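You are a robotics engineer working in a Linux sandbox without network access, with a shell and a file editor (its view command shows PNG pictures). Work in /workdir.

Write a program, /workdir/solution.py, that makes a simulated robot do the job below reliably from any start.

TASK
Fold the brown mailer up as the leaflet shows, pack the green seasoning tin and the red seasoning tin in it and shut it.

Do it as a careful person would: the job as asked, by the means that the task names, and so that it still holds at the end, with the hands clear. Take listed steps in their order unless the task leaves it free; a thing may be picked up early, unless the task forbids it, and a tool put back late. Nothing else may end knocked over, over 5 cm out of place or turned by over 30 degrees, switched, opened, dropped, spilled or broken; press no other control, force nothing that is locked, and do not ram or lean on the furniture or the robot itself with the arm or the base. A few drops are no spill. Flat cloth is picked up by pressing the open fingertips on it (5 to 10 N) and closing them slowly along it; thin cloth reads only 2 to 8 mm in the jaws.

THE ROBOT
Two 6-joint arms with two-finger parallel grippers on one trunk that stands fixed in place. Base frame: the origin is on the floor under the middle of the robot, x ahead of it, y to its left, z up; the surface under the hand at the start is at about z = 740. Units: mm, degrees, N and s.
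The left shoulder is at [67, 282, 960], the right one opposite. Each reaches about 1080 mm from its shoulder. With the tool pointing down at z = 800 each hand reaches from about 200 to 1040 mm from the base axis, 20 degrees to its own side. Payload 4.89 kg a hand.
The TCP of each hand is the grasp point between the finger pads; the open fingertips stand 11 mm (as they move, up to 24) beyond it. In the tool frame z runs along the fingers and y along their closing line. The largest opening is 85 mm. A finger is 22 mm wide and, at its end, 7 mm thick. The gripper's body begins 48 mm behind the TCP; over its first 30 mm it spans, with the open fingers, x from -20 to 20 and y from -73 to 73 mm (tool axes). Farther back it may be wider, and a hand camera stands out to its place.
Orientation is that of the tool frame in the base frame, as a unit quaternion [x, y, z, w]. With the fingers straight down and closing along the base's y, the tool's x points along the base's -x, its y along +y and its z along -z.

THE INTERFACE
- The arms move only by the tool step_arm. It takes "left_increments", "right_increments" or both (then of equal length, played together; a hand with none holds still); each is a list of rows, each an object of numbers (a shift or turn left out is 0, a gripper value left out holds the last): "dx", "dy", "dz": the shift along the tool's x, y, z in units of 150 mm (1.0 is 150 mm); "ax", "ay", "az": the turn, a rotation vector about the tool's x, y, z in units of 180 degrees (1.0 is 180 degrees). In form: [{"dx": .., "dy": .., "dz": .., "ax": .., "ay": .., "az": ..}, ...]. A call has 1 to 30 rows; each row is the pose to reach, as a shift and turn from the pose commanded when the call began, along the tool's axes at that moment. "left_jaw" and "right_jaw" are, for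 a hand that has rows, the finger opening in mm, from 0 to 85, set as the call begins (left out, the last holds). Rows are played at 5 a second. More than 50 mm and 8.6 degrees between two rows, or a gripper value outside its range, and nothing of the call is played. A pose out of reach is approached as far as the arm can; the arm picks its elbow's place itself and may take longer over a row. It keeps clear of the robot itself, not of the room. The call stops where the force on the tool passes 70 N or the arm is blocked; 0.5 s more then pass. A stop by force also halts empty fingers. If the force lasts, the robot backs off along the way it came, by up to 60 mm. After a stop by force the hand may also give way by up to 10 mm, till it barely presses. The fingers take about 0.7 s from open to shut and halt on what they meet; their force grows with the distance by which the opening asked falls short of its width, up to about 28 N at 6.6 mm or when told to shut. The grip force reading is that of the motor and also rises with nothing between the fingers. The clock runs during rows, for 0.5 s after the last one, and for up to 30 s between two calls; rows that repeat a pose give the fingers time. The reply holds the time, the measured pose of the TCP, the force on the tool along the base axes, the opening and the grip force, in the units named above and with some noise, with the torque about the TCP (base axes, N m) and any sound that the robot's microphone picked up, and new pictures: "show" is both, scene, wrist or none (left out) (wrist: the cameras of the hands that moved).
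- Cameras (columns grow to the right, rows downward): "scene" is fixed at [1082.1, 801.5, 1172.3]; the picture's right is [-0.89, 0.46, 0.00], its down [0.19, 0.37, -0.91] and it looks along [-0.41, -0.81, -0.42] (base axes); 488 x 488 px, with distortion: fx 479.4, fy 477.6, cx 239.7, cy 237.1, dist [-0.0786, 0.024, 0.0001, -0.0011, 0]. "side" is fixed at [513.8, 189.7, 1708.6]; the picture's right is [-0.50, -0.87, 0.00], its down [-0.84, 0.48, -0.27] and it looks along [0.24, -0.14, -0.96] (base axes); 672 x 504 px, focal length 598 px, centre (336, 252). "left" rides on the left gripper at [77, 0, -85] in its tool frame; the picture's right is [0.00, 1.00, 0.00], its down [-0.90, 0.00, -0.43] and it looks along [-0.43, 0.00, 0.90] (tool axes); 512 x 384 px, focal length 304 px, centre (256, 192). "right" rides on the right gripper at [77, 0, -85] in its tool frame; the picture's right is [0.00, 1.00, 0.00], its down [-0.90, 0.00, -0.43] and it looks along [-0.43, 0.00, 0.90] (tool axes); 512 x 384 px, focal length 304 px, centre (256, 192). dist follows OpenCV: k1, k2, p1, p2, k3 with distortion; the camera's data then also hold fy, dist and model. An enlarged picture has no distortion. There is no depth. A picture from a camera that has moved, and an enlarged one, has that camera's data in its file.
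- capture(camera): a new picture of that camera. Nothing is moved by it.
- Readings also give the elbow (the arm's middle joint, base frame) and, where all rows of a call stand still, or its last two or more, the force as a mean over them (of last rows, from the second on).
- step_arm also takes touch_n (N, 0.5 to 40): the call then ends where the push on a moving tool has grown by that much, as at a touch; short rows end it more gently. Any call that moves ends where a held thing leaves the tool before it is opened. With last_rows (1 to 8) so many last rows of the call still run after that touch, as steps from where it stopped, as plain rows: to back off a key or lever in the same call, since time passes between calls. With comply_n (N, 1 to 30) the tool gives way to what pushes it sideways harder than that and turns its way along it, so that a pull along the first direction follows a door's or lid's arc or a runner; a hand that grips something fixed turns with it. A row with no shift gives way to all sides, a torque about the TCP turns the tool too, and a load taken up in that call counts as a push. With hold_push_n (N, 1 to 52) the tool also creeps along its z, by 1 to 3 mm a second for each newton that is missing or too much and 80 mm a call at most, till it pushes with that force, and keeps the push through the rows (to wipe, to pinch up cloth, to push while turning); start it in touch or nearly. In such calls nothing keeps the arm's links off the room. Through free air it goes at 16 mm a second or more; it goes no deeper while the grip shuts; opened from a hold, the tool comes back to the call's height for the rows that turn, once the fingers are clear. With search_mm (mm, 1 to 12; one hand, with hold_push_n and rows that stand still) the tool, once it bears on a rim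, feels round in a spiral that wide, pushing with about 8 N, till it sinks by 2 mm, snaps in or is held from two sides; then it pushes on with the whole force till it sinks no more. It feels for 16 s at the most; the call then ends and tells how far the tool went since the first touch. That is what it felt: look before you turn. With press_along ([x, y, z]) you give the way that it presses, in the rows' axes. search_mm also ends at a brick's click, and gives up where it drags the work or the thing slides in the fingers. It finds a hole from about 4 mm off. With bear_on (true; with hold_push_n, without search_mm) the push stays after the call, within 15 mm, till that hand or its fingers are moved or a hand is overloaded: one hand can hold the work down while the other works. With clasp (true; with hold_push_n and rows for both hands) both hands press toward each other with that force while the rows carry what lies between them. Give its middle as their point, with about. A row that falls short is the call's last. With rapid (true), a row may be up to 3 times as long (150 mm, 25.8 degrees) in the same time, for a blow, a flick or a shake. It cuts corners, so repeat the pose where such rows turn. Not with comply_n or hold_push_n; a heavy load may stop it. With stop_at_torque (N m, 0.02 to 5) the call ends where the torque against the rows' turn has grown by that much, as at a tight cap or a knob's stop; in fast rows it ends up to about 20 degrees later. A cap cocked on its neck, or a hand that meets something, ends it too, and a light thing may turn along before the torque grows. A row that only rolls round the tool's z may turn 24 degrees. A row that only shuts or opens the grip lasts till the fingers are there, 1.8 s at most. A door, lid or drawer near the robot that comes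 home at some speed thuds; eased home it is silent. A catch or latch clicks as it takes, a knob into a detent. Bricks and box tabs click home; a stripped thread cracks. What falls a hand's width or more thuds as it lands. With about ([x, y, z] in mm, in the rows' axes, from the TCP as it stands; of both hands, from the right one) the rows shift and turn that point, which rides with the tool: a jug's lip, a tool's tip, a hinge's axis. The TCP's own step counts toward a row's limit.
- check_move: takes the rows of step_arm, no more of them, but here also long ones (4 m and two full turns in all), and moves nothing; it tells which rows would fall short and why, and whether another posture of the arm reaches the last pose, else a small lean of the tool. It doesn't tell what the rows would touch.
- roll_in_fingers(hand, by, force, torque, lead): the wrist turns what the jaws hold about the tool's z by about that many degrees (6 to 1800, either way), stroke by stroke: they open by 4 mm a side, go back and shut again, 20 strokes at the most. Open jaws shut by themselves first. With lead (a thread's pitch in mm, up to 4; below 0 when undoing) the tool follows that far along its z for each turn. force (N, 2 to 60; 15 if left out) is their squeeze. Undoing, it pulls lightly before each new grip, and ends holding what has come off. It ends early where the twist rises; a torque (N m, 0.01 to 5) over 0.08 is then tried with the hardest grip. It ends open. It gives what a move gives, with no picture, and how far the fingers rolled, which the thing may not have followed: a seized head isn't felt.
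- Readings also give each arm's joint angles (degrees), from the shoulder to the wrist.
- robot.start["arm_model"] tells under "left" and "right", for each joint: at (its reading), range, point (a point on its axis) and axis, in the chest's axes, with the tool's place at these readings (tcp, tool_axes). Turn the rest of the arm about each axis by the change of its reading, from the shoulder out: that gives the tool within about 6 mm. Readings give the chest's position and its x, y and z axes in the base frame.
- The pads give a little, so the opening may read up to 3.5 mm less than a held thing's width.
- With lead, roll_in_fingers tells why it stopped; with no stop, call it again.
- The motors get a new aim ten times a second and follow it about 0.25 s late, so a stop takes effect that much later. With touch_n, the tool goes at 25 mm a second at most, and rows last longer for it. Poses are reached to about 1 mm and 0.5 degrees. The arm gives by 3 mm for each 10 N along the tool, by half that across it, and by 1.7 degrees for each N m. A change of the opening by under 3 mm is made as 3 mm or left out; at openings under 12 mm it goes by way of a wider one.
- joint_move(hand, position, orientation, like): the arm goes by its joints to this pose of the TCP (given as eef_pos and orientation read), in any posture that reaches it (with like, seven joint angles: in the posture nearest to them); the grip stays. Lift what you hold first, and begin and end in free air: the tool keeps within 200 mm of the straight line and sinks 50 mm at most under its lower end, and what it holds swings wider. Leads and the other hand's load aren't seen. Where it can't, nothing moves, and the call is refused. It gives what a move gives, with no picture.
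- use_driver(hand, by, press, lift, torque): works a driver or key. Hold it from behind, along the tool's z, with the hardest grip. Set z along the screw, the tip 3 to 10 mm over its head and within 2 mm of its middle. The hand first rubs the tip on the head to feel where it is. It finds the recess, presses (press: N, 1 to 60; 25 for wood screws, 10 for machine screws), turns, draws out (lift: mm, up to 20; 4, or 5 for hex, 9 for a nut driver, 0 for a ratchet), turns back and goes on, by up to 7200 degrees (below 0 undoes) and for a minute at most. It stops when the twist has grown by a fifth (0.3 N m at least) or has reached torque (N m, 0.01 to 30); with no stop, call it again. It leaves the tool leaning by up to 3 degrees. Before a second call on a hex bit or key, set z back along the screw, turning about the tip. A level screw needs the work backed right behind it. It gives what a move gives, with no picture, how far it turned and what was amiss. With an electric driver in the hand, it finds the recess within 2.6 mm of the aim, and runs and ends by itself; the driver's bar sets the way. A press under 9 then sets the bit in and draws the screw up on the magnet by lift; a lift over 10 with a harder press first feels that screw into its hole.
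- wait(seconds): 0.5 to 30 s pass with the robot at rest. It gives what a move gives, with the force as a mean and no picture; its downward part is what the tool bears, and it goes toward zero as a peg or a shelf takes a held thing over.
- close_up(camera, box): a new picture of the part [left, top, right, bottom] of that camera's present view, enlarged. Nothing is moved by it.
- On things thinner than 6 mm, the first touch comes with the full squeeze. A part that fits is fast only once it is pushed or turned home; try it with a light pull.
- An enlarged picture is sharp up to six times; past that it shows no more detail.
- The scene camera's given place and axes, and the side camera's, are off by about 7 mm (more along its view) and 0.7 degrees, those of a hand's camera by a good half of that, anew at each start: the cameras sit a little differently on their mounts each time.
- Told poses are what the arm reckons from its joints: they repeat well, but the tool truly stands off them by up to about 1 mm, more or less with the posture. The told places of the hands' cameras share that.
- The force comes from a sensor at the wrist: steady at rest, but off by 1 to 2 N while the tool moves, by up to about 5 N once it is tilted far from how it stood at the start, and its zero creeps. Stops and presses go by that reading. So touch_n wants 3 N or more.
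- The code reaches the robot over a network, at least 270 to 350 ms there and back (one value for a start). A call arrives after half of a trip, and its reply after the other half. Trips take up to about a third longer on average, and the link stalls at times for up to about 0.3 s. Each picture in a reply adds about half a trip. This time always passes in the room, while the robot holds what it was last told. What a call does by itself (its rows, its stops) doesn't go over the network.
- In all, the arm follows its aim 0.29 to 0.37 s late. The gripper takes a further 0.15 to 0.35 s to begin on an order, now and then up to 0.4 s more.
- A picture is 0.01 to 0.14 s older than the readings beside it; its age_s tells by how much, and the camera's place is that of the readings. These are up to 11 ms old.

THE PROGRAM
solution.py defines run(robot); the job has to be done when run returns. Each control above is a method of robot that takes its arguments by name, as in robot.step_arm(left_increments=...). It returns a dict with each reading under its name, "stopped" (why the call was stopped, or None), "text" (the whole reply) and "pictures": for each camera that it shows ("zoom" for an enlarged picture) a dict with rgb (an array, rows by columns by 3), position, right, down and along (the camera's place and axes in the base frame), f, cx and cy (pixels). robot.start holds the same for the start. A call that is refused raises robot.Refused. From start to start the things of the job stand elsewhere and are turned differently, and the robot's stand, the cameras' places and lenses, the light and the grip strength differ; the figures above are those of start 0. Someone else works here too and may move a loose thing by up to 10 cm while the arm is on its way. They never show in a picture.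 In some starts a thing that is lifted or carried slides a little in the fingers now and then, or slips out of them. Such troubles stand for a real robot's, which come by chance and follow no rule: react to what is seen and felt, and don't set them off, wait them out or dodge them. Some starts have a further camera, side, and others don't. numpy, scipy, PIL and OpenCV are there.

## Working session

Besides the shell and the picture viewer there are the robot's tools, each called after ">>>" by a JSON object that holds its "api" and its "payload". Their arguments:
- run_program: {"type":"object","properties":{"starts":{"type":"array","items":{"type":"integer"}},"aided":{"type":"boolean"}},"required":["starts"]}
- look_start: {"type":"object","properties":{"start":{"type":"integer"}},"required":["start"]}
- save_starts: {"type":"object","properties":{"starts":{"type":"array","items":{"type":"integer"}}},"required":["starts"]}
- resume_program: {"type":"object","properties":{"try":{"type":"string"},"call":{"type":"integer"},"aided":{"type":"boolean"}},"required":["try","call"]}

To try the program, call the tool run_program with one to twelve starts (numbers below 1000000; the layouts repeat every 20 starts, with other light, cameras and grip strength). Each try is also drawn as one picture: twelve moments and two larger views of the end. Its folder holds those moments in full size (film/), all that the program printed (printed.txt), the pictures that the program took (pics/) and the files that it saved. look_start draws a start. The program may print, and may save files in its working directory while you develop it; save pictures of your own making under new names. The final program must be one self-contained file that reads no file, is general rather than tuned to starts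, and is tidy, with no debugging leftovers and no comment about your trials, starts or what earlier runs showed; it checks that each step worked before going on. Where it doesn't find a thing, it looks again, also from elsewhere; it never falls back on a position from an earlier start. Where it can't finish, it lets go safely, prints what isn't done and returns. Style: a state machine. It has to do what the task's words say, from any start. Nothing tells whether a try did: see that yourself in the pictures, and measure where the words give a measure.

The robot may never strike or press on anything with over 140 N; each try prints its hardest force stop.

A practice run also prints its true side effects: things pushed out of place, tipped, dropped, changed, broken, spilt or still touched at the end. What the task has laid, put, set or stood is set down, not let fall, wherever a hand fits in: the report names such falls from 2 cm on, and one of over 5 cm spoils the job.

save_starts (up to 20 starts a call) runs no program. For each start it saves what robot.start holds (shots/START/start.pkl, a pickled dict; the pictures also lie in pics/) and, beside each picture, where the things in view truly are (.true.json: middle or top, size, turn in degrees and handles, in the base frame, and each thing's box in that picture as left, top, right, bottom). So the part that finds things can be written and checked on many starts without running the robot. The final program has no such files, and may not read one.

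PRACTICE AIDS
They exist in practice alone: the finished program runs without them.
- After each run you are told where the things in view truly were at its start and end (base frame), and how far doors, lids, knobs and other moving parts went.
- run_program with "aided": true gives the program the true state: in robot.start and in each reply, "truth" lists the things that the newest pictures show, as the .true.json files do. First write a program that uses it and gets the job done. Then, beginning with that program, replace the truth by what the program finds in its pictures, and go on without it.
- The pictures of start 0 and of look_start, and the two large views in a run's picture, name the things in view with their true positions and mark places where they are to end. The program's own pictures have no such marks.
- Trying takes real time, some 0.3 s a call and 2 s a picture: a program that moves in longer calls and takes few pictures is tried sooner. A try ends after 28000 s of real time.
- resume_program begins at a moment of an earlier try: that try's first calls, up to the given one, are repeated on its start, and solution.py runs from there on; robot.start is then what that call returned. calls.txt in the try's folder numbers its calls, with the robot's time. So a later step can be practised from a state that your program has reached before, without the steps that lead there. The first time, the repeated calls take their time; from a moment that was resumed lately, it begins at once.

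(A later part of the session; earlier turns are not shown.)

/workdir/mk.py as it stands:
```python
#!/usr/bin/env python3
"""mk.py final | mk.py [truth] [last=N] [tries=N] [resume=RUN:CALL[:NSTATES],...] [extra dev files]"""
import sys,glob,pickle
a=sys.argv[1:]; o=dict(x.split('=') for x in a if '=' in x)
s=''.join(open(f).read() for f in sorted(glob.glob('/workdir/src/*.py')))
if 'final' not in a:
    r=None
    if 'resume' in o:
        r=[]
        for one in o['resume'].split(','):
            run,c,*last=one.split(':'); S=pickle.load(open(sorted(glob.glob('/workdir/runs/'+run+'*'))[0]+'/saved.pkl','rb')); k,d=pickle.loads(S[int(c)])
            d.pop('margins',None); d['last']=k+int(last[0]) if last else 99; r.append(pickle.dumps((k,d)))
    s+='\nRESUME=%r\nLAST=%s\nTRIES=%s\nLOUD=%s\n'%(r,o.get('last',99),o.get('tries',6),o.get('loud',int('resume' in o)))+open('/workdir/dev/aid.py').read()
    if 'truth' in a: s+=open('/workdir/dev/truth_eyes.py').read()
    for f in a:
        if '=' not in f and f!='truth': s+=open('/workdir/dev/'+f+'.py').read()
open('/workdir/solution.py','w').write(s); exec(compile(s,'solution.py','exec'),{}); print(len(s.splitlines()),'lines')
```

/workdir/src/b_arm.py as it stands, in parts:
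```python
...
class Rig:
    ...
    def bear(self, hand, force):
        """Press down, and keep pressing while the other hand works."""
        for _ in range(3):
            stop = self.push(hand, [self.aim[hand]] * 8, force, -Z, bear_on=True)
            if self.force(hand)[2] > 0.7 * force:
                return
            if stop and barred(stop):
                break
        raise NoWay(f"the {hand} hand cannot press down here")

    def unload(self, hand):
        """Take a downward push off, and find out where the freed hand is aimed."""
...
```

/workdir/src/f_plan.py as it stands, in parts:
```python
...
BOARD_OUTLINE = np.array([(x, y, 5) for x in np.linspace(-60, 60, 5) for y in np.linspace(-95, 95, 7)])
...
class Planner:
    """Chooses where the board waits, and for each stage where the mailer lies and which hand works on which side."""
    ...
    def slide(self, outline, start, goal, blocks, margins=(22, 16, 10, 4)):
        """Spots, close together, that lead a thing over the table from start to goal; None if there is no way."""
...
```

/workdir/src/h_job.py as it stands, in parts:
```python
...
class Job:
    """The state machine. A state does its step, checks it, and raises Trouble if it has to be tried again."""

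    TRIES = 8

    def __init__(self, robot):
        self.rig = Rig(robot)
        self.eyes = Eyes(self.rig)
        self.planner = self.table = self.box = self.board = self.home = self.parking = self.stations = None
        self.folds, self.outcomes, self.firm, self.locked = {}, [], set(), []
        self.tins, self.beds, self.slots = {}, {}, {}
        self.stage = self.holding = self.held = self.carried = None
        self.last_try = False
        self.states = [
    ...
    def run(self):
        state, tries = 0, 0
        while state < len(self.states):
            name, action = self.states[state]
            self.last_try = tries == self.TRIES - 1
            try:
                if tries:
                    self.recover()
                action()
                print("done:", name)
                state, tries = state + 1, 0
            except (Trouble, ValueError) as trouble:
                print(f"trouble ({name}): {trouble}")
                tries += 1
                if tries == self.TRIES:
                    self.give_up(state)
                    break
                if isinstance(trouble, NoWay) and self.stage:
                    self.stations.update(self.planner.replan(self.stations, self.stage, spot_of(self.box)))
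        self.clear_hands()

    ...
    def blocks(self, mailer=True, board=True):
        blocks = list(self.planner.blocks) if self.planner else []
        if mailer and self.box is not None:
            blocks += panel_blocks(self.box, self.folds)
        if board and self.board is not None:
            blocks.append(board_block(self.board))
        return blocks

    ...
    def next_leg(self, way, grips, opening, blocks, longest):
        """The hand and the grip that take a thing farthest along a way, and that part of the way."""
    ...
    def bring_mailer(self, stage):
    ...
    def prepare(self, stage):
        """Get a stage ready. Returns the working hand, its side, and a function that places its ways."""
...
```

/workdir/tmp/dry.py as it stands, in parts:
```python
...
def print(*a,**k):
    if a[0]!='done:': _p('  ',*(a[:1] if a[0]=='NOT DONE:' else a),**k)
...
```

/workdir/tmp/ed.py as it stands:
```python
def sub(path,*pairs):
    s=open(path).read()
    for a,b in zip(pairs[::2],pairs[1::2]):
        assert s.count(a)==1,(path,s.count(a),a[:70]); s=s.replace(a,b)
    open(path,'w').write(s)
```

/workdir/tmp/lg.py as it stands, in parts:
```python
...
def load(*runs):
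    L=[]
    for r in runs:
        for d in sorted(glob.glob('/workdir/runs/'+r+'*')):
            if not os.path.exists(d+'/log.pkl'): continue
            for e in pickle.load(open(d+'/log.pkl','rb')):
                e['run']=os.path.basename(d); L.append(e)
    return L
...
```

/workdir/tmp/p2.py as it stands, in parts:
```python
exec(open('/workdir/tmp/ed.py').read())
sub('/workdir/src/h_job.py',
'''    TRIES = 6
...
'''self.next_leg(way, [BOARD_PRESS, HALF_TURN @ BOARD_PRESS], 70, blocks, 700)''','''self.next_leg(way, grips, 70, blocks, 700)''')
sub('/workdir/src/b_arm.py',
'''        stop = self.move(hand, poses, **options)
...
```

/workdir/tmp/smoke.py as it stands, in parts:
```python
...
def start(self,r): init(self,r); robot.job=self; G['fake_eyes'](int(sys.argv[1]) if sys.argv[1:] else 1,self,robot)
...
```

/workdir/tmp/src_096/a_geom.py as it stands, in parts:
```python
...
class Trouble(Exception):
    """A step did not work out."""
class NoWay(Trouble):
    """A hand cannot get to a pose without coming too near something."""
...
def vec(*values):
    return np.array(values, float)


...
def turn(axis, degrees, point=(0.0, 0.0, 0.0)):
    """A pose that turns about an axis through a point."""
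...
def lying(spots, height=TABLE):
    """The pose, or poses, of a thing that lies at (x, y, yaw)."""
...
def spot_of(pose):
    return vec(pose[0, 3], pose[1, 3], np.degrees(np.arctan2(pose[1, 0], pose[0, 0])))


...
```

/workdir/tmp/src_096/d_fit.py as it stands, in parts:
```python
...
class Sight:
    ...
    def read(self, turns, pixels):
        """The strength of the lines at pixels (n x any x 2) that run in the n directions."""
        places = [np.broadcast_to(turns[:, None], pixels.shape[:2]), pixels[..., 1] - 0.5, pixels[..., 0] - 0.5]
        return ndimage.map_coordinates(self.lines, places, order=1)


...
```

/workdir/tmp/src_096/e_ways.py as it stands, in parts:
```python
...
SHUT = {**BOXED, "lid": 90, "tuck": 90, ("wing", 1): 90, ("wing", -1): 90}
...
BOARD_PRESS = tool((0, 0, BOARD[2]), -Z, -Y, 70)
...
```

```bash
cd /workdir && cat > tmp/u11.py <<'EOF'
exec(open('/workdir/tmp/lg.py').read())
LAY=pickle.load(open('/workdir/tmp/layouts.pkl','rb'))
class R:
    def __init__(s,n): s.start=pickle.load(open('/workdir/shots/%d/start.pkl'%n,'rb'))
l=LAY[3]; job=Job(R(3)); job.table=lying(l['table']); P=job.planner=Planner(job.rig,job.table,lying(l['leaflet']))
job.folds=dict(SHUT); job.box=lying(vec(498,403,-59)); job.board=vec(379,349,42); blocks=job.blocks(board=False)
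way=P.slide(BOARD_OUTLINE,job.board,l['board'],blocks)
for step in (180,90):
    try: h,g,leg=job.next_leg(way,[turn(Z,a)@BOARD_PRESS for a in range(0,360,step)],70,blocks,700); print(step,h,leg[-1])
    except NoWay as e: print(step,e)
EOF
OMP_NUM_THREADS=1 python3 tmp/u11.py; cat src/g_look.py; sed -n 1,30p src/a_geom.py
```

```text
180 neither hand can move the thing on
90 left [356. 341.  31.]


# ---------------------------------------------------------------- looking

class Eyes:
    """Takes pictures with the hands' cameras and finds the things in them."""

    def __init__(self, rig):
        self.rig = rig
        self.mounts, self.grey = {}, {}
        self.figure = MailerFigure()
        self.fixes, self.doubt = np.zeros((2, 6)), np.tile(np.repeat((4.0, 0.45), 3), 2)
        for hand in HANDS:
            picture = Picture(hand, rig.readings["pictures"][hand], rig.pose(hand), [])
            self.mounts[hand] = inverse(picture.tcp) @ picture.told
            self.grey[hand] = np.zeros(3)
            self.lens = picture.f, picture.centre

    def capture(self, hand):
        data = self.rig.call("capture", camera=hand)["pictures"][hand]
        picture = Picture(hand, data, self.rig.pose(hand), [self.rig.balls(arm) for arm in HANDS])
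        picture.balance(self.grey[hand])
        picture.camera = picture.told @ nudge(self.fixes[HANDS.index(hand)])
        return picture

    def survey(self, views, blocks):
        """Pictures from high up, in directions (heading towards the hand's own side, tilt)."""
        pictures = []
        for hand in HANDS:
            self.rig.go_by(hand, max(1120 - self.rig.aim[hand][2, 3], 2) * Z)
        for hand in HANDS:
            side, own = self.rig.arms[hand].side, []
            for heading, tilt in views:
                ahead = vec(cos(heading), side * sin(heading), 0)
                pose = tool(vec(440, 310 * side, 1250) + 60 * ahead, ahead * sin(tilt) - Z * cos(tilt), -ahead, 85)
                self.rig.fly(hand, pose, blocks, jaw=85)
                own.append(self.capture(hand))
            cast = neutral(own)
            self.grey[hand] = self.grey[hand] + cast
            for picture in own:
                picture.balance(cast)
            pictures += own
        return pictures

    def viewpoint(self, hand, points, wish, blocks, others, tried):
        """A new pose from which a camera sees most of some points, best from the direction `wish`, and its merit."""
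        rig, arm, mount = self.rig, self.rig.arms[hand], self.mounts[hand]
        middle, poses = (points.min(0) + points.max(0) + points.mean(0)) / 3, []
        tilts = (-75, -60, -45, -28, -12, 0, 11, 22)
        for bearing, tilt, far in itertools.product(range(0, 360, 20), tilts, (250, 320, 390, 460)):
            aside = vec(cos(bearing), sin(bearing), 0)
            pose = tool((0, 0, 0), -aside * sin(tilt) - Z * cos(tilt), aside)
            poses.append(shift(middle - place(pose @ mount, far * unit((0, -0.17, 1)))) @ pose)
        poses = np.array(poses)
        joints, room = arm.solve(poses)
        good = (room > 12) & (rig.clearance(hand, joints, rig.opening(hand), blocks, others) > 30)
        if not good.any():
            return None, -np.inf
        poses, joints = poses[good], joints[good]
        cameras = poses @ mount
        local = place(inverse(cameras), points)
        pixels = local[..., :2] / np.maximum(local[..., 2:], 1) * self.lens[0]
        seen = (abs(pixels) < self.lens[1] - 22).all(2)
        own = hand_balls(rig.opening(hand))[:12]
        for centres, radii in ((place(inverse(mount), own[:, :3])[None], own[:, 3]),
                               (place(inverse(cameras), others[0]), others[1])):
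            rays = local / np.linalg.norm(local, axis=2, keepdims=True)
            ahead = rays @ np.swapaxes(centres, 1, 2)
            seen &= ~((ahead > 0) & ((centres ** 2).sum(2)[:, None] - ahead ** 2 < radii ** 2)).any(2)
        away = cameras[:, :3, 3] - middle
        far = np.linalg.norm(away, axis=1)
        leaving = np.linspace(joints, arm.solve(rig.resting[hand])[0], 12)[1:7]
        shut_in = np.min([apart(*arm.balls(step, hand_balls(30)), *others) for step in leaving], axis=0) < 10
        merit = (1.4 * seen.mean(1) - 0.5 * np.linalg.norm(away / far[:, None] - unit(wish), axis=1) - far / 900
                 - abs(joints - rig.joints(hand)).max(1) / 1200 - 2 * shut_in)
        for eye in tried:
            merit -= 0.5 * np.exp(-(np.linalg.norm(cameras[:, :3, 3] - eye, axis=1) / 110) ** 2)
        return poses[merit.argmax()], merit.max()

    def look(self, hands, points, wish, blocks, tried, coming=None):
        """Take a picture of some points with the hand that gets the best view.

        `tried` collects the camera's places, and `coming` holds the other arm's balls on the way that it's to take.
        """
        rig, views = self.rig, []
        for hand in hands:
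            idle = other(hand)
            others = coming or rig.balls_at(idle, rig.aim[idle] if idle in rig.busy else rig.resting[idle])
            views.append((*self.viewpoint(hand, points, wish, blocks, others, tried), hand))
        pose, _, hand = max(views, key=lambda view: view[1])
        if pose is None:
            raise NoWay("no hand gets a view of the work")
        tried.append((pose @ self.mounts[hand])[:3, 3])
        rig.transfer(hand, pose, blocks)
        return self.capture(hand)

    def layout(self):
        """The table, the leaflet, the blank and the board. More pictures are taken until all are found."""
        pictures, blocks, missing = [], [], None
        for views in (((60, 15), (0, 22), (-55, 10)), ((-100, 0), (-25, 18), (30, 20), (100, 0))):
            pictures += self.survey(views, blocks)
            corner, sure = seek_table(Chart(pictures, TABLE, (650, 100), 900, 8))
            table = lying(corner)
            chart = Chart(pictures, TABLE + CARD, (650, 100), 950, 5, table)
            (leaflet, clear), (blank, plain) = seek_leaflet(chart, table), seek_blank(chart)
            board, white = seek_board(Chart(pictures, TABLE + BOARD[2], (650, 100), 750, 5, table))
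            scores = {"table": sure / 0.85, "leaflet": clear / 1.3, "blank": plain / 0.58, "board": white / 0.6}
            missing = [name for name, score in scores.items() if score < 1]
            if not missing:
                return table, lying(leaflet), blank, board
        raise Trouble("not found: " + ", ".join(missing))

    def mailer_fit(self, pictures, box, folds, loose=(), firm=()):
        names = self.figure.NAMES[1:]
        spreads = [15 if name in loose else 0.4 if name in firm or name not in folds else 2.5 for name in names]
        images = [np.log(cv2.GaussianBlur(picture.rgb, (0, 0), 0.7) + 20) for picture in pictures]
        return Fit([Sight(picture, image, 0.004) for picture, image in zip(pictures, images)], self.figure, box,
                   [folds.get(name, 0.0) for name in names], np.r_[8, 8, 0, 0, 0, 3, self.doubt, spreads])

    def calibrate(self, pictures, box):
        """Find how the cameras sit on their mounts from pictures of the flat blank. Returns the blank's pose."""
        fit = self.mailer_fit(pictures, box, {})
        fit.spreads[18:] = 0
        values = fit.settle(fit.expected, (6, 5, 4, 3, 2, 1.5, 1.2, 1.2))
        if fit.quality(values, 800) < 0.5:
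            raise Trouble("the pictures of the blank do not agree")
        self.fixes += values[6:18].reshape(2, 6)
        self.doubt = np.tile(np.repeat((0.6, 0.08), 3), 2)
        return fit.pose(values)

    def mailer(self, pictures, box, folds, outcomes, firm, doubt):
        """The mailer's pose, how plainly it is seen (1 is enough), and the folds that the outcomes leave open."""
        names = self.figure.NAMES[1:]
        loose = [name for name in names if any(name in outcome for outcome in outcomes)]
        joints = np.array([[{**folds, **outcome}.get(name, 0.0) for name in names] for outcome in outcomes or [{}]])
        fit = self.mailer_fit(pictures, box, folds, loose, firm)
        values = max((fit.settle(fit.locate(angles, doubt), (3, 2, 2)) for angles in joints), key=fit.merit)
        for index in map(names.index, loose):
            angles = np.arange(joints[:, index].min() - 24, joints[:, index].max() + 25, 2)
            values = fit.sweep(values, 18 + index, angles)
        values = fit.settle(values, (2, 1.5, 1.2, 1.2))
        found = {name: values[18 + names.index(name)] for name in loose}
        return fit.pose(values), fit.quality(values, 100 * len(pictures)) / 0.56, found

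    def board(self, picture, pose, doubt):
        """The board's pose, and how plainly it is seen."""
        fit = Fit([Sight(picture, brown(picture.colours), 0.04)], Slab(BOARD, 15), pose, [],
                  np.r_[8, 8, 0, 0, 0, 4, self.doubt])
        values = fit.settle(fit.locate([], doubt), (2, 1.5, 1.2))
        return fit.pose(values), fit.quality(values, 50) / 0.56

    def tin_fit(self, picture, colour, pose, spreads):
        picture.open = framed(np.ones_like(picture.open))
        sight = Sight(picture, tinted(colour)(picture.colours), 0.03)
        return Fit([sight], Slab(TIN, 12, LABEL), pose, [], np.r_[spreads, self.doubt])

    def tin(self, picture, colour, pose, doubt):
        """The pose of a tin that lies at about the height of a pose, and how plainly it is seen."""
        spot, score = seek_tin(Chart([picture], pose[2, 3] + TIN[2], pose[:3, 3], 200 + 60 * doubt, 2), colour)
        fit = self.tin_fit(picture, colour, lying(alike(spot, spot_of(pose)), pose[2, 3]), (5, 5, 0, 0, 0, 4))
        values = fit.settle(fit.expected, (5, 4, 3, 2, 1.5, 1.2))
        return fit.pose(values), min(score / 0.4, fit.quality(values, 60) / 0.4)

    def held_tin(self, picture, colour):
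        """The TCP's pose in the frame of the tin that it holds, which may have slid between the fingers."""
        fit = self.tin_fit(picture, colour, picture.tcp @ inverse(TIN_GRIP), (1, 8, 6, 12, 5, 1.5))
        slips = itertools.product([0], range(-18, 19, 6), (-8, 0), range(-24, 25, 12), (-10, 0, 10))
        values = max((fit.settle(np.r_[slip, np.zeros(13)], (6, 4, 3, 2)) for slip in slips), key=fit.merit)
        values = fit.settle(values, (2, 1.5, 1.5))
        return inverse(fit.pose(values)) @ picture.tcp, fit.quality(values, 60) / 0.4
"""Fold a roll-end mailer from its flat blank, pack two tins in it and shut it.

Lengths are in mm, angles in degrees, forces in N, and poses are 4 x 4 matrices.
"""
import contextlib
import itertools
from functools import partial

import cv2
import numpy as np
from scipy import ndimage
from scipy.spatial.transform import Rotation

X, Y, Z = np.eye(3)
HANDS = ("left", "right")
SIDES = (1, -1)
TABLE = 740.0


class Trouble(Exception):
    """A step did not work out."""


class NoWay(Trouble):
    """A hand cannot get to a pose without coming too near something."""


# ---------------------------------------------------------------- geometry

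def vec(*values):
```

```bash
cd /workdir && cat > tmp/p3.py <<'EOF'
exec(open('/workdir/tmp/ed.py').read())
sub('/workdir/src/b_arm.py',
'''                break
        raise NoWay(f"the {hand} hand cannot press down here")
''','''                raise NoWay(f"the {hand} hand was stopped: {stop}")
        raise Trouble(f"the {hand} hand finds nothing to press on")
''')
sub('/workdir/src/h_job.py',
'''    TRIES = 8
''','''    TRIES = 8
    TRIES_IN_ONE_PLACE = 5
''',
'''                if isinstance(trouble, NoWay) and self.stage:
''','''                if self.stage and (isinstance(trouble, NoWay) or tries == self.TRIES_IN_ONE_PLACE):
''')
EOF
python3 tmp/p3.py; for f in runs/085_*/log.pkl runs/093_*/log.pkl runs/076_*/log.pkl; do echo $f $(grep -a -o "the [a-z ]* leant on something, up to [0-9]* N" $f | sort | uniq -c | head -3) $(grep -a -o "hardest press of base, trunk or arm so far: [0-9]* N" $f | tail -1); done
```

```text
runs/085_start21/log.pkl
runs/085_start23/log.pkl
runs/085_start29/log.pkl
runs/085_start30/log.pkl
runs/085_start32/log.pkl
runs/085_start38/log.pkl
runs/085_start42/log.pkl
runs/085_start45/log.pkl
runs/085_start51/log.pkl
runs/085_start53/log.pkl
runs/085_start54/log.pkl
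runs/085_start55/log.pkl
runs/093_start100/log.pkl
runs/093_start103/log.pkl
runs/093_start121/log.pkl
runs/093_start122/log.pkl
runs/093_start129/log.pkl
runs/093_start130/log.pkl
runs/093_start132/log.pkl
runs/093_start133/log.pkl
runs/093_start135/log.pkl
runs/093_start136/log.pkl
runs/093_start138/log.pkl
runs/093_start140/log.pkl
runs/076_start21/log.pkl
runs/076_start22/log.pkl
runs/076_start23/log.pkl
runs/076_start26/log.pkl
runs/076_start28/log.pkl
runs/076_start29/log.pkl
runs/076_start30/log.pkl
runs/076_start32/log.pkl
runs/076_start38/log.pkl
```

```bash
cd /workdir && grep -a -c "leant" runs/098_start211/log.pkl; cat dev/aid.py | cut -c1-260; cat tmp/dry_more.py 2>/dev/null; cat tmp/smoke.py | cut -c1-200
```

```text
0

# ================= dev: truth eyes and logging
import pickle, time, os
np.set_printoptions(precision=1, suppress=True, linewidth=200)
TRUTH, LOG, CALLS, T0 = {}, [], [0], time.time()
FULL = {n: 'brown mailer ' + ({'front': 'front wall', 'back': 'back wall', 'lid': 'lid', 'tuck': 'tuck flap'}.get(n) or ('left ', 'right ')[n[1] > 0] + {'outer': 'outer wall', 'top': 'wall top', 'inner': 'inner wall', 'wing': 'lid wing'}.get(n[0], n[0])) for n
def absorb(reply):
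    if 'truth' in reply:
        TRUTH['fresh'] = reply['truth']
        for t in reply['truth']: TRUTH[t['name']] = t
def true_box(): t = TRUTH['brown mailer']; return lying((*t['centre'][:2], t['yaw']))
def true_folds(): return {n: TRUTH[f]['now'] for n, f in FULL.items() if f in TRUTH}
def short(folds): return ' '.join('%s=%.0f' % (n[:2] if isinstance(n, str) else ''.join(w[0] for w in n[0].split()) + '+-'[n[1] < 0], v) for n, v in folds.items() if abs(v) > 1.5)
_call = Rig.call
def call(self, control, **a):
    r = _call(self, control, **a); CALLS[0] += 1; absorb(r)
    if 'heard' in r['text']: print('   ', CALLS[0], [l for l in r['text'].splitlines() if l.startswith('heard')])
    if r.get('stopped') and 'touch_n' not in a and ('left the tool' not in r['stopped'] or any(len(v) for v in self.load.values())) or 'out of reach' in r['text']: print('  !!', CALLS[0], (r.get('stopped') or 'out of reach')[:70])
    return r
Rig.call = call
_capture = Eyes.capture
def capture(self, hand):
    p = _capture(self, hand)
    p.entry = dict(call=CALLS[0], hand=hand, pic=self.rig.readings['pictures'][hand], pose=p.tcp, balls=[self.rig.balls(h) for h in HANDS], grey=self.grey[hand], truth=TRUTH.get('fresh'), what='survey')
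    LOG.append(p.entry); return p
Eyes.capture = capture
def dump(job):
    for e in LOG:
        if e['pic']['rgb'].ndim == 3: e['pic'] = dict(e['pic'], rgb=cv2.imencode('.png', e['pic']['rgb'])[1].ravel())
    pickle.dump(LOG, open('log.pkl', 'wb'))
def peek(rig):
    try: rig.call('capture', camera='side')
    except Trouble: rig.call('capture', camera='scene')
if RESUME: Eyes.__init__ = lambda self, rig: self.__dict__.update(rig=rig, figure=MailerFigure())
KEEP = ('table', 'box', 'board', 'home', 'parking', 'stations', 'folds', 'locked', 'tins', 'slots', 'holding', 'held', 'carried', 'outcomes', 'firm', 'stage', 'beds')
SAVED, TOLD = {}, {}
_print = print
def print(*a, **k):
    if a[0] != 'done:':
        _print(*a, file=NOTES, flush=True)
        if LOUD or not str(a[0]).startswith('  ') or str(a[0]).startswith('  !!'): _print(*a)
NOTES = open('notes.txt', 'w') if __name__ != 'builtins' else None
def run(robot):
    global RESUME, LAST
    absorb(robot.start); first = 0
    if RESUME:
        RESUME = min(RESUME, key=lambda r: sum(np.linalg.norm(pickle.loads(r)[1]['aim'][h][:3, 3] - robot.start[h + '_eef_pos']) for h in HANDS) + abs(pickle.loads(r)[1].get('clock', robot.start['clock']) - robot.start['clock'])); LAST = min(LAST, pickle.loads
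    if RESUME and 'arm_model' not in robot.start: robot.start['arm_model'] = pickle.loads(RESUME)[1]['arm_model']
    job = Job(robot)
    if RESUME:
        first, d = pickle.loads(RESUME)
        for k in KEEP: setattr(job, k, d.get(k, getattr(job, k)))
        job.eyes.__dict__.update(d['eyes']); job.planner = Planner(job.rig, job.table, d['leaflet']); job.planner.leaflet = d['leaflet']; job.planner.margins = d.get('margins', {}); job.rig.aim = d['aim']; job.rig.table = job.table; CALLS[0] = d['calls']; TRUT
        if job.holding: job.rig.busy.add(job.holding[1])
    def wrapped(k, action):
        def go():
            if k: SAVED[CALLS[0]] = pickle.dumps((k, dict({n: getattr(job, n) for n in KEEP}, eyes={n: v for n, v in job.eyes.__dict__.items() if n not in ('rig', 'figure') and not callable(v)}, leaflet=job.planner.leaflet, aim=job.rig.aim, calls=CALLS[0], tru
            start = CALLS[0]
            try: action()
            finally:
                if k == 0 and job.stations:
                    print('  park', job.parking, ' '.join('%s%s%s%d' % ('' if i and (v[0] == list(job.stations.values())[::-1][i - 1][0]).all() else '(%d,%d,%d)' % tuple(v[0]), v[1][0], '+-'[v[2] < 0], v[3]) for i, v in enumerate(list(job.stations.values())[::
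                if job.box is not None: print('  #%d %ds' % (CALLS[0], time.time() - T0), '%d,%d,%d' % tuple(spot_of(job.box)), short({n: v for n, v in job.folds.items() if abs(v - TOLD.get(n, 0)) > 2.5})); TOLD.update(job.folds)
                pickle.dump(SAVED, open('saved.pkl', 'wb'))
        return go
    job.states = [(n, wrapped(k, a)) for k, (n, a) in enumerate(job.states)][first:LAST]
    job.TRIES = TRIES
    if LAST < 99 or TRIES < 4: job.give_up = lambda state: print('NOT DONE'); job.clear_hands = lambda: None
    try: job.run()
    except Exception:
        import traceback; print('  ' + traceback.format_exc()); print('CRASH', traceback.format_exc().splitlines()[-1][:90])
    finally: dump(job)
_planner = Planner.__init__
def planner(self, arms, table, leaflet): _planner(self, arms, table, leaflet); self.leaflet = leaflet
Planner.__init__ = planner

def watch(name):
    inner = getattr(Eyes, name)
    def outer(self, picture, *a):
        r = inner(self, picture, *a)
        try: tell(self, picture, a, r)
        except Exception as error: print('    log error', repr(error))
        return r
    def tell(self, picture, a, r):
        picture, *earlier = picture if isinstance(picture, list) else [picture]
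        e = picture.entry
        e.setdefault('seen', []).append(dict(name=name, earlier=[p.entry['call'] for p in earlier], args=pickle.loads(pickle.dumps(a)), result=r, fixes=self.fixes.copy(), doubt=self.doubt.copy())); e['what'] = name
        fresh = {t['name']: t for t in e['truth'] or []}; note = ''
        if name == 'mailer':
            note = ' prior off %.0f ' % offset(a[0], r[0]) * int(offset(a[0], r[0]) > 7) + ' '.join('%s(%s)' % (short({n: v}) or short({n: 9})[:-1] + '0', '%.0f' % fresh[FULL[n]]['now'] if FULL[n] in fresh else '') for n, v in r[2].items())
            if 'brown mailer' in fresh:
                d = spot_of(inverse(true_box()) @ r[0]); e['err'] = d
                if np.linalg.norm(d * (1, 1, 1.5)) > 4.5: note += ' ERR %s' % d
        elif name == 'held_tin':
            D = TIN_GRIP @ inverse(r[0]); note = str(np.r_[D[:3, 3], Rotation.from_matrix(D[:3, :3]).as_rotvec(degrees=True)])
        else:
            c = [np.linalg.norm(t['centre'][:2] - r[0][:2, 3]) for t in e['truth'] or [] if t['name'] == ('prep board' if name == 'board' else 'seasoning tin')]
            if c and min(c) > 8: note = 'ERR %.0f' % min(c)
        if note or r[1] < 1: print('    %d %s q%.2f' % (e['call'], name + '2' * len(earlier), r[1]), note)
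    setattr(Eyes, name, outer)
for _name in ('mailer', 'board', 'tin', 'held_tin'): watch(_name)
"""Runs the built solution.py offline: real measuring on logged pictures, then a dry run of the whole job."""
import os,sys,pickle,glob
os.makedirs('/tmp/smoke',exist_ok=True); os.chdir('/tmp/smoke')
G={'__name__':'smoke'}; exec(compile(open('/workdir/solution.py').read(),'solution.py','exec'),G); globals().update({k:v for k,v in G.items() if k not in('print','__name__')})
class R: start=pickle.load(open('/workdir/shots/0/start.pkl','rb'))
eyes=Eyes(Rig(R)); L=pickle.load(open('/workdir/runs/065_start9/log.pkl','rb')); dev='absorb' in G
def pic(e):
    p=Picture(e['hand'],dict(e['pic'],rgb=cv2.imdecode(e['pic']['rgb'],1)),e['pose'],e['balls']); p.balance(e['grey']); p.entry=dict(e)
    if dev: absorb(e)
    return p
pick=lambda what,k:[e for e in L if e['what']==what][k]
e=pick('mailer',20); out=[eyes.mailer([pic(e),pic(e)],e['box']@shift(20,0,0),e['folds'],[{'front':90,('inner',1):3},{'front':0}],set(),0)[1]]
e=pick('board',0); out+=[eyes.board(pic(e),lying(e['spot']),1)[1]]
e=pick('tin',0); out+=[eyes.tin(pic(e),'green',e['tin'],0)[1],eyes.held_tin(pic(pick('held',0)),'green')[1]]
eyes.calibrate([pic(e) for e in L if e.get('calib')],[e for e in L if e.get('calib')][-1]['true_box']); print('plain',np.round(out,2))
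G.update(pickle=pickle,os=os); text=open('/workdir/tmp/dry.py').read(); exec(text[text.index('import time'):text.index('SEED=int')].replace('Eyes.layout=layout','Eyes.layout=layout'),G); G['SEED']=0
robot=G['Fake'](int(sys.argv[1]) if sys.argv[1:] else 1); init=Job.__init__
def start(self,r): init(self,r); robot.job=self; G['fake_eyes'](int(sys.argv[1]) if sys.argv[1:] else 1,self,robot)
Job.__init__=start
if dev: G['LOG'].clear()
G['run'](robot); print('calls',robot.calls,robot.notes[:4]); dev and print(open('notes.txt').read()[:300],open('notes.txt').read().count('error'))
```

```bash
cd /workdir && cat > tmp/dry_more.py <<'EOF'
if os.environ.get('FAIL'):
    def failing(name,action):
        count=[0]
        def go():
            if count[0]<5:
                count[0]+=1; stage=os.environ['FAIL'].split(',')[[s.split(':')[0] for s in os.environ['FAIL'].split(',')].index(name)].split(':')[1]
                job.bring_mailer(stage) if stage=='pack' else job.prepare(stage); raise Trouble('injected at %s'%spot_of(job.box))
            action(); print('then at',spot_of(job.box),job.stations[job.stage][1:])
        return go
    job.states=[(n,failing(n,a) if n+':' in os.environ['FAIL'] else a) for n,a in job.states]
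EOF
export OMP_NUM_THREADS=1 TRIES=8; (FAIL="fold the front wall up:front,pack the red tin:pack" python3 tmp/dry.py 11 | uniq -c > tmp/o1.txt 2>&1 & FAIL="crease the front wall:crease front,crease the first side:first side,shut the lid:shut" python3 tmp/dry.py 5 | uniq -c > tmp/o2.txt 2>&1; wait); cat tmp/o1.txt tmp/o2.txt | cut -c1-250
```

```text
      1    trouble (fold the front wall up): injected at [ 670.8   -0.8 -122.7]
      1    trouble (fold the front wall up): injected at [ 669.2   -0.6 -122.4]
      1    trouble (fold the front wall up): injected at [ 670.8   -1.6 -122.3]
      1    trouble (fold the front wall up): injected at [ 670.    -1.2 -122.3]
      1    trouble (fold the front wall up): injected at [ 669.2    1.  -121.5]
      1    then at [ 696.1  -26.4 -120.5] ('left', -1, np.float64(45.375))
      1    trouble (pack the red tin): injected at [ 729.1 -106.  -106.6]
      1    trouble (pack the red tin): injected at [ 728.4 -106.1 -106.5]
      1    trouble (pack the red tin): injected at [ 730.1 -105.  -106.7]
      1    trouble (pack the red tin): injected at [ 730.3 -103.4 -106.8]
      1    trouble (pack the red tin): injected at [ 729.2 -103.2 -106.7]
      1    then at [ 726.  -107.4 -107. ] ('left', -1, np.float64(61.5625))
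      1 11 79s calls 544 m23 spots 4 []
      1    trouble (crease the front wall): injected at [ 526.5  -19.  -121.4]
      1    trouble (crease the front wall): injected at [ 527.2  -17.6 -121.3]
      1    trouble (crease the front wall): injected at [ 529.2  -20.5 -121.3]
      1    trouble (crease the front wall): injected at [ 530.3  -21.3 -121.2]
      1    trouble (crease the front wall): injected at [ 529.6  -20.6 -120.9]
      1    then at [ 552.5  -46.8 -121. ] ('right', 1, np.float64(54.21875))
      1    trouble (crease the first side): injected at [ 544.4  -51.9 -121.3]
      1    trouble (crease the first side): injected at [ 546.4  -49.2 -121. ]
      1    trouble (crease the first side): injected at [ 547.6  -50.6 -120.4]
      1    trouble (crease the first side): injected at [ 547.1  -48.6 -119.6]
      1    trouble (crease the first side): injected at [ 548.6  -49.  -119.4]
      1    then at [679.1  22.3 -89.9] ('right', 1, np.float64(68.625))
      1    trouble (shut the lid): injected at [674.5  23.6 -89.3]
      1    trouble (shut the lid): injected at [671.5  23.2 -89.5]
      1    trouble (shut the lid): injected at [669.2  24.5 -89.7]
      1    trouble (shut the lid): injected at [668.3  25.1 -89.7]
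      1    trouble (shut the lid): injected at [669.1  25.2 -90. ]
      1    then at [675.2 100.9 -89.7] ('left', -1, np.float64(42.78125))
      1 5 100s calls 587 m33 spots 3 []
```

```bash
cd /workdir && rm tmp/dry_more.py; awk 'length>120' src/*.py; python3 tmp/unused.py; ./mk.py final; diff <(cat tmp/src_096/*.py) solution.py; export OMP_NUM_THREADS=1; (SEED=40 timeout 560 python3 tmp/dry.py 15 18 11 3 14 16 > tmp/o1.txt 2>&1 & (python3 tmp/smoke.py 8 | tail -3; SEED=60 timeout 440 python3 tmp/dry.py 15 11 5 18 1) > tmp/o2.txt 2>&1; wait); cat tmp/o1.txt tmp/o2.txt | cut -c1-250
```

```text
arg brown seen
arg feature seen
arg parts joints
arg edges parts
[] []
27 'ut coming too near something."""\n\n\n# ---------------------------------------------------------------- geometry'
141 '   return np.sqrt(nearest)\n\n\n# ---------------------------------------------------------------- arms and hands'
473 '   self.go(hand, [goal, goal])\n\n\n# ---------------------------------------------------------------- the things'
559 '(-210, 50, 0), (210, 195, 110))]\n\n\n# ---------------------------------------------------------------- pictures'
740 "=150)\n\n\n# ---------------------------------------------------------------- fitting a thing's edges to pictures"
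971 "))\n\n\n# ---------------------------------------------------------------- the hands' ways, in the mailer's frame"
1152 'HALF_TURN = turn(Z, 180)\n\n\n# ---------------------------------------------------------------- where to work'
1435 ' new if np.isfinite(cost) else {}\n\n\n# ---------------------------------------------------------------- looking'
1605 'cp, fit.quality(values, 60) / 0.4\n\n\n# ---------------------------------------------------------------- the job'
2426 lines
253a254,258
> def barred(stop):
>     """Whether a move was stopped because the arm cannot go there."""
>     return stop == "out of reach" or "arm was blocked" in stop
> 
> 
334c339
<             raise (NoWay if stop == "out of reach" else Trouble)(f"the {hand} hand was stopped: {stop}")
---
>             raise (NoWay if barred(stop) else Trouble)(f"the {hand} hand was stopped: {stop}")
358c363
<             self.push(hand, [self.aim[hand]] * 8, force, -Z, bear_on=True)
---
>             stop = self.push(hand, [self.aim[hand]] * 8, force, -Z, bear_on=True)
360a366,367
>             if stop and barred(stop):
>                 raise NoWay(f"the {hand} hand was stopped: {stop}")
1253c1260,1263
<         """The room that one arm has at poses (any shape x 4 x 4), with its joints and balls."""
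---
>         """The room that one arm has at poses (any shape x 4 x 4), with its joints and balls.
> 
>         The arm's links stay higher than the tins, wherever those lie. Heights are well known, and count threefold.
>         """
1258,1259c1268,1269
<         room = np.min([room, (distance(centres, blocks) - radii).min(1),
<                        (centres[:, links, 2] - radii[links]).min(1) - TABLE,
---
>         over_tins = (centres[:, links, 2] - radii[links]).min(1) - TABLE - BOARD[2] - TIN[2]
>         room = np.min([room, (distance(centres, blocks) - radii).min(1), 3 * (over_tins - 10),
1605c1615,1616
<     TRIES = 6
---
>     TRIES = 8
>     TRIES_IN_ONE_PLACE = 5
1659c1670
<                 if isinstance(trouble, NoWay) and self.stage:
---
>                 if self.stage and (isinstance(trouble, NoWay) or tries == self.TRIES_IN_ONE_PLACE):
1888a1900
>         grips = [turn(Z, angle) @ BOARD_PRESS for angle in range(0, 360, 180 if self.unpacked() else 90)]
1890c1902,1903
<             if np.linalg.norm(self.board[:2] - goal[:2]) < 12 and abs(wrap(2 * (self.board[2] - goal[2]))) < 14:
---
>             off = self.board - alike(goal, self.board)
>             if max(np.linalg.norm(off[:2]) / 12, abs(off[2]) / 7) < (3 if self.last_try else 1):
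1897c1910
<             hand, grip, leg = self.next_leg(way, [BOARD_PRESS, HALF_TURN @ BOARD_PRESS], 70, blocks, 700)
---
>             hand, grip, leg = self.next_leg(way, grips, 70, blocks, 700)
15 88s calls 493 m15 spots 2 []
18 76s calls 518 m33 spots 3 []
11 71s calls 502 m23 spots 4 []
3 55s calls 523 m18 spots 5 []
14 42s calls 491 m28 spots 3 []
16 43s calls 491 m12 spots 3 []
done: shut the lid
done: put the board back
calls 489 []
15 74s calls 495 m15 spots 3 []
11 73s calls 500 m23 spots 4 []
5 76s calls 487 m29 spots 2 []
18 48s calls 501 m24 spots 3 []
1 43s calls 498 m25 spots 5 []
```

```bash
cd /workdir && mkdir -p tmp/src_099 && cp src/*.py tmp/src_099/ && cmp <(cat tmp/src_099/*.py) solution.py
```

```text
(no output)
```

>>> {"api": "run_program", "payload": {"starts": [311,303,305,315,318,314,316,301,309,317,300,312]}}

```text
start 311: the program ran to its end; ended at 2016 s after 620 calls; force stops 0; side effects: none; picture: runs/099_start311/film.png
truly, at the start (base frame, mm): brown mailer middle [760.0, 51.0, 741.0], turned -156.0 degrees; seasoning tin middle [537.0, -138.0, 756.0], turned -166.0 degrees; brown mailer inside top [762.0, 47.0, 743.0], turned -156.0 degrees; seasoning tin middle [562.0, -235.0, 756.0], turned -166.0 degrees; brown mailer front wall middle [726.0, 129.0, 741.0], turned to 0.0 degrees (shut 90.0, open 0.0); brown mailer right front ear middle [622.0, 83.0, 741.0], turned to -0.0 degrees (shut 90.0, open 0.0); brown mailer left front ear middle [831.0, 174.0, 741.0], turned to -0.0 degrees (shut 90.0, open 0.0); brown mailer right outer wall middle [645.0, 1.0, 741.0], turned to -0.0 degrees (shut 90.0, open 0.0); brown mailer right wall top middle [613.0, -13.0, 741.0], turned to 0.0 degrees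 (shut 90.0, open 0.0); brown mailer left outer wall middle [875.0, 101.0, 741.0], turned to -0.0 degrees (shut 90.0, open 0.0); brown mailer right inner wall middle [582.0, -26.0, 741.0], turned to 0.0 degrees (shut 90.0, open 0.0); brown mailer left wall top middle [907.0, 115.0, 741.0], turned to 0.0 degrees (shut 90.0, open 0.0); prep board middle [550.0, -186.0, 743.0], turned -166.0 degrees; brown mailer left inner wall middle [938.0, 128.0, 741.0], turned to 0.0 degrees (shut 90.0, open 0.0); brown mailer back wall middle [794.0, -28.0, 741.0], turned to -0.0 degrees (shut 90.0, open 0.0); brown mailer right lid wing middle [731.0, -147.0, 741.0], turned to 0.0 degrees (shut 90.0, open 0.0)
truly, at the end (base frame, mm): brown mailer middle [701.0, -102.0, 741.0], turned -89.0 degrees; seasoning tin middle [707.0, -140.0, 752.0], turned 1.0 degrees; brown mailer inside top [705.0, -102.0, 743.0], turned -89.0 degrees; seasoning tin middle [705.0, -66.0, 752.0], turned 1.0 degrees
truly, parts that move: brown mailer front wall turns from 90 (shut) to 0 (open) degrees: 0 at the start, 0 to 148.5 on the way, 89.3 at the end; brown mailer right front ear turns from 90 (shut) to 0 (open) degrees: -0 at the start, -27.8 to 152.6 on the way, 89.5 at the end; brown mailer left front ear turns from 90 (shut) to 0 (open) degrees: -0 at the start, -27.8 to 157.3 on the way, 89.5 at the end; brown mailer right outer wall turns from 90 (shut) to 0 (open) degrees: -0 at the start, -0.1 to 90.4 on the way, 89.6 at the end; brown mailer right wall top turns from 90 (shut) to 0 (open) degrees: 0 at the start, 0 to 99.3 on the way, 91.7 at the end; brown mailer left outer wall turns from 90 (shut) to 0 (open) degrees: -0 at the start, -0.1 to 90.5 on the way, 89.6 at the end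; brown mailer right inner wall turns from 90 (shut) to 0 (open) degrees: 0 at the start, 0 to 109.6 on the way, 87.6 at the end; brown mailer left wall top turns from 90 (shut) to 0 (open) degrees: 0 at the start, 0 to 94.9 on the way, 93.6 at the end
done: survey the table
done: move the board aside
done: calibrate the cameras on the blank
done: crease the front wall
done: crease the tuck flap
done: fold the back wall up
done: fold the front wall up
done: fold the first back ear in
done: fold the first front ear in
done: stand the walls upright
done: lean the lid clear of the first side
done: crease the first side
done: roll the first side over
done: fold the second back ear in
done: fold the second front ear in
done: lean the lid clear of the second side
done: crease the second side
done: roll the second side over
done: fold one wing in
done: fold the other wing in
done: fold the tuck flap
done: pack the green tin
done: pack the red tin
done: shut the lid
done: put the board back

start 303: the program ran to its end; ended at 2165 s after 676 calls; force stops 0; side effects: none; picture: runs/099_start303/film.png
truly, at the start (base frame, mm): brown mailer middle [361.0, 694.0, 741.0], turned -97.0 degrees; seasoning tin middle [381.0, 298.0, 756.0], turned 31.0 degrees; brown mailer inside top [365.0, 693.0, 743.0], turned -97.0 degrees; seasoning tin middle [330.0, 384.0, 756.0], turned 31.0 degrees; brown mailer left front ear middle [291.0, 817.0, 741.0], turned to -0.0 degrees (shut 90.0, open 0.0); brown mailer left inner wall middle [384.0, 887.0, 741.0], turned to 0.0 degrees (shut 90.0, open 0.0); brown mailer left wall top middle [380.0, 853.0, 741.0], turned to 0.0 degrees (shut 90.0, open 0.0); brown mailer left outer wall middle [376.0, 818.0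, 741.0], turned to -0.0 degrees (shut 90.0, open 0.0); brown mailer front wall middle [276.0, 704.0, 741.0], turned to 0.0 degrees (shut 90.0, open 0.0); brown mailer left back ear middle [458.0, 797.0, 741.0], turned to 0.0 degrees (shut 90.0, open 0.0); prep board middle [356.0, 341.0, 743.0], turned 31.0 degrees
truly, at the end (base frame, mm): brown mailer middle [524.0, 202.0, 741.0], turned -119.0 degrees; seasoning tin middle [510.0, 167.0, 752.0], turned -29.0 degrees; brown mailer inside top [528.0, 200.0, 743.0], turned -119.0 degrees; seasoning tin middle [547.0, 232.0, 752.0], turned 151.0 degrees; prep board middle [361.0, 347.0, 743.0], turned 32.0 degrees
truly, parts that move: brown mailer left front ear turns from 90 (shut) to 0 (open) degrees: -0 at the start, -27.8 to 152.1 on the way, 89.5 at the end; brown mailer left inner wall turns from 90 (shut) to 0 (open) degrees: 0 at the start, 0 to 107.3 on the way, 86.1 at the end; brown mailer left wall top turns from 90 (shut) to 0 (open) degrees: 0 at the start, 0 to 99 on the way, 93.3 at the end; brown mailer left outer wall turns from 90 (shut) to 0 (open) degrees: -0 at the start, -0.1 to 90.4 on the way, 89.6 at the end; brown mailer front wall turns from 90 (shut) to 0 (open) degrees: 0 at the start, 0 to 148.5 on the way, 89.4 at the end; brown mailer left back ear turns from 90 (shut) to 0 (open) degrees: 0 at the start, -31 to 147.4 on the way, 89.5 at the end; brown mailer back wall turns from 90 (shut) to 0 (open) degrees: -0 at the start, -0 to 148.9 on the way, 90.9 at the end; brown mailer lid turns from 90 (shut) to 0 (open) degrees: -0 at the start, -37.3 to 90.3 on the way, 90.3 at the end
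done: survey the table
done: move the board aside
done: calibrate the cameras on the blank
done: crease the front wall
done: crease the tuck flap
done: fold the back wall up
done: fold the front wall up
done: fold the first back ear in
done: fold the first front ear in
done: stand the walls upright
done: lean the lid clear of the first side
done: crease the first side
done: roll the first side over
done: fold the second back ear in
done: fold the second front ear in
done: lean the lid clear of the second side
done: crease the second side
done: roll the second side over
done: fold one wing in
done: fold the other wing in
done: fold the tuck flap
done: pack the green tin
done: pack the red tin
done: shut the lid
done: put the board back

start 305: the program ran to its end; ended at 1951 s after 592 calls; force stops 0; side effects: none; picture: runs/099_start305/film.png
truly, at the start (base frame, mm): brown mailer middle [825.0, 225.0, 741.0], turned -168.0 degrees; seasoning tin middle [507.0, 31.0, 756.0], turned -170.0 degrees; brown mailer inside top [825.0, 221.0, 743.0], turned -168.0 degrees; seasoning tin middle [524.0, -68.0, 756.0], turned -170.0 degrees; brown mailer right front ear middle [695.0, 283.0, 741.0], turned to -0.0 degrees (shut 90.0, open 0.0); prep board middle [515.0, -18.0, 743.0], turned -170.0 degrees; brown mailer front wall middle [806.0, 308.0, 741.0], turned to 0.0 degrees (shut 90.0, open 0.0); brown mailer right outer wall middle [702.0, 198.0, 741.0], turned to -0.0 degrees (shut 90.0, open 0.0); brown mailer right lid wing middle [758.0, 37.0, 741.0], turned to 0.0 degrees (shut 90.0, open 0.0); brown mailer right wall top middle [668.0, 191.0, 741.0], turned to 0.0 degrees (shut 90.0, open 0.0); brown mailer right inner wall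 middle [635.0, 183.0, 741.0], turned to 0.0 degrees (shut 90.0, open 0.0); brown mailer right back ear middle [732.0, 118.0, 741.0], turned to 0.0 degrees (shut 90.0, open 0.0); brown mailer tuck flap middle [878.0, -19.0, 741.0], turned to -0.0 degrees (shut 90.0, open 0.0); brown mailer left front ear middle [918.0, 332.0, 741.0], turned to -0.0 degrees (shut 90.0, open 0.0); brown mailer lid middle [861.0, 60.0, 741.0], turned to -0.0 degrees (shut 90.0, open 0.0); brown mailer back wall middle [843.0, 141.0, 741.0], turned to -0.0 degrees (shut 90.0, open 0.0)
truly, at the end (base frame, mm): brown mailer middle [723.0, 79.0, 741.0], turned -134.0 degrees; seasoning tin middle [700.0, 50.0, 752.0], turned -45.0 degrees; brown mailer inside top [726.0, 76.0, 743.0], turned -134.0 degrees; seasoning tin middle [752.0, 102.0, 752.0], turned -45.0 degrees
truly, parts that move: brown mailer right front ear turns from 90 (shut) to 0 (open) degrees: -0 at the start, -37.8 to 151.5 on the way, 89.5 at the end; brown mailer front wall turns from 90 (shut) to 0 (open) degrees: 0 at the start, 0 to 150.8 on the way, 89.3 at the end; brown mailer right outer wall turns from 90 (shut) to 0 (open) degrees: -0 at the start, -0 to 90.4 on the way, 89.6 at the end; brown mailer right lid wing turns from 90 (shut) to 0 (open) degrees: 0 at the start, 0 to 171.8 on the way, 101 at the end; brown mailer right wall top turns from 90 (shut) to 0 (open) degrees: 0 at the start, 0 to 98.3 on the way, 90.8 at the end; brown mailer right inner wall turns from 90 (shut) to 0 (open) degrees: 0 at the start, 0 to 102.6 on the way, 88.6 at the end; brown mailer right back ear turns from 90 (shut) to 0 (open) degrees: 0 at the start, -35.5 to 154.5 on the way, 89.5 at the end; brown mailer tuck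 flap turns from 90 (shut) to 0 (open) degrees: -0 at the start, -0 to 115.3 on the way, 88.3 at the end
done: survey the table
done: move the board aside
done: calibrate the cameras on the blank
done: crease the front wall
done: crease the tuck flap
done: fold the back wall up
done: fold the front wall up
done: fold the first back ear in
done: fold the first front ear in
done: stand the walls upright
done: lean the lid clear of the first side
done: crease the first side
done: roll the first side over
done: fold the second back ear in
done: fold the second front ear in
done: lean the lid clear of the second side
done: crease the second side
done: roll the second side over
done: fold one wing in
done: fold the other wing in
done: fold the tuck flap
trouble (pack the green tin): the right hand was stopped: stopped in row 4 (right hand): the held thing left the tool; the commanded pose is now the measured one
done: pack the green tin
done: pack the red tin
done: shut the lid
done: put the board back

start 315: the program ran to its end; ended at 1948 s after 606 calls; force stops 0; side effects: none; picture: runs/099_start315/film.png
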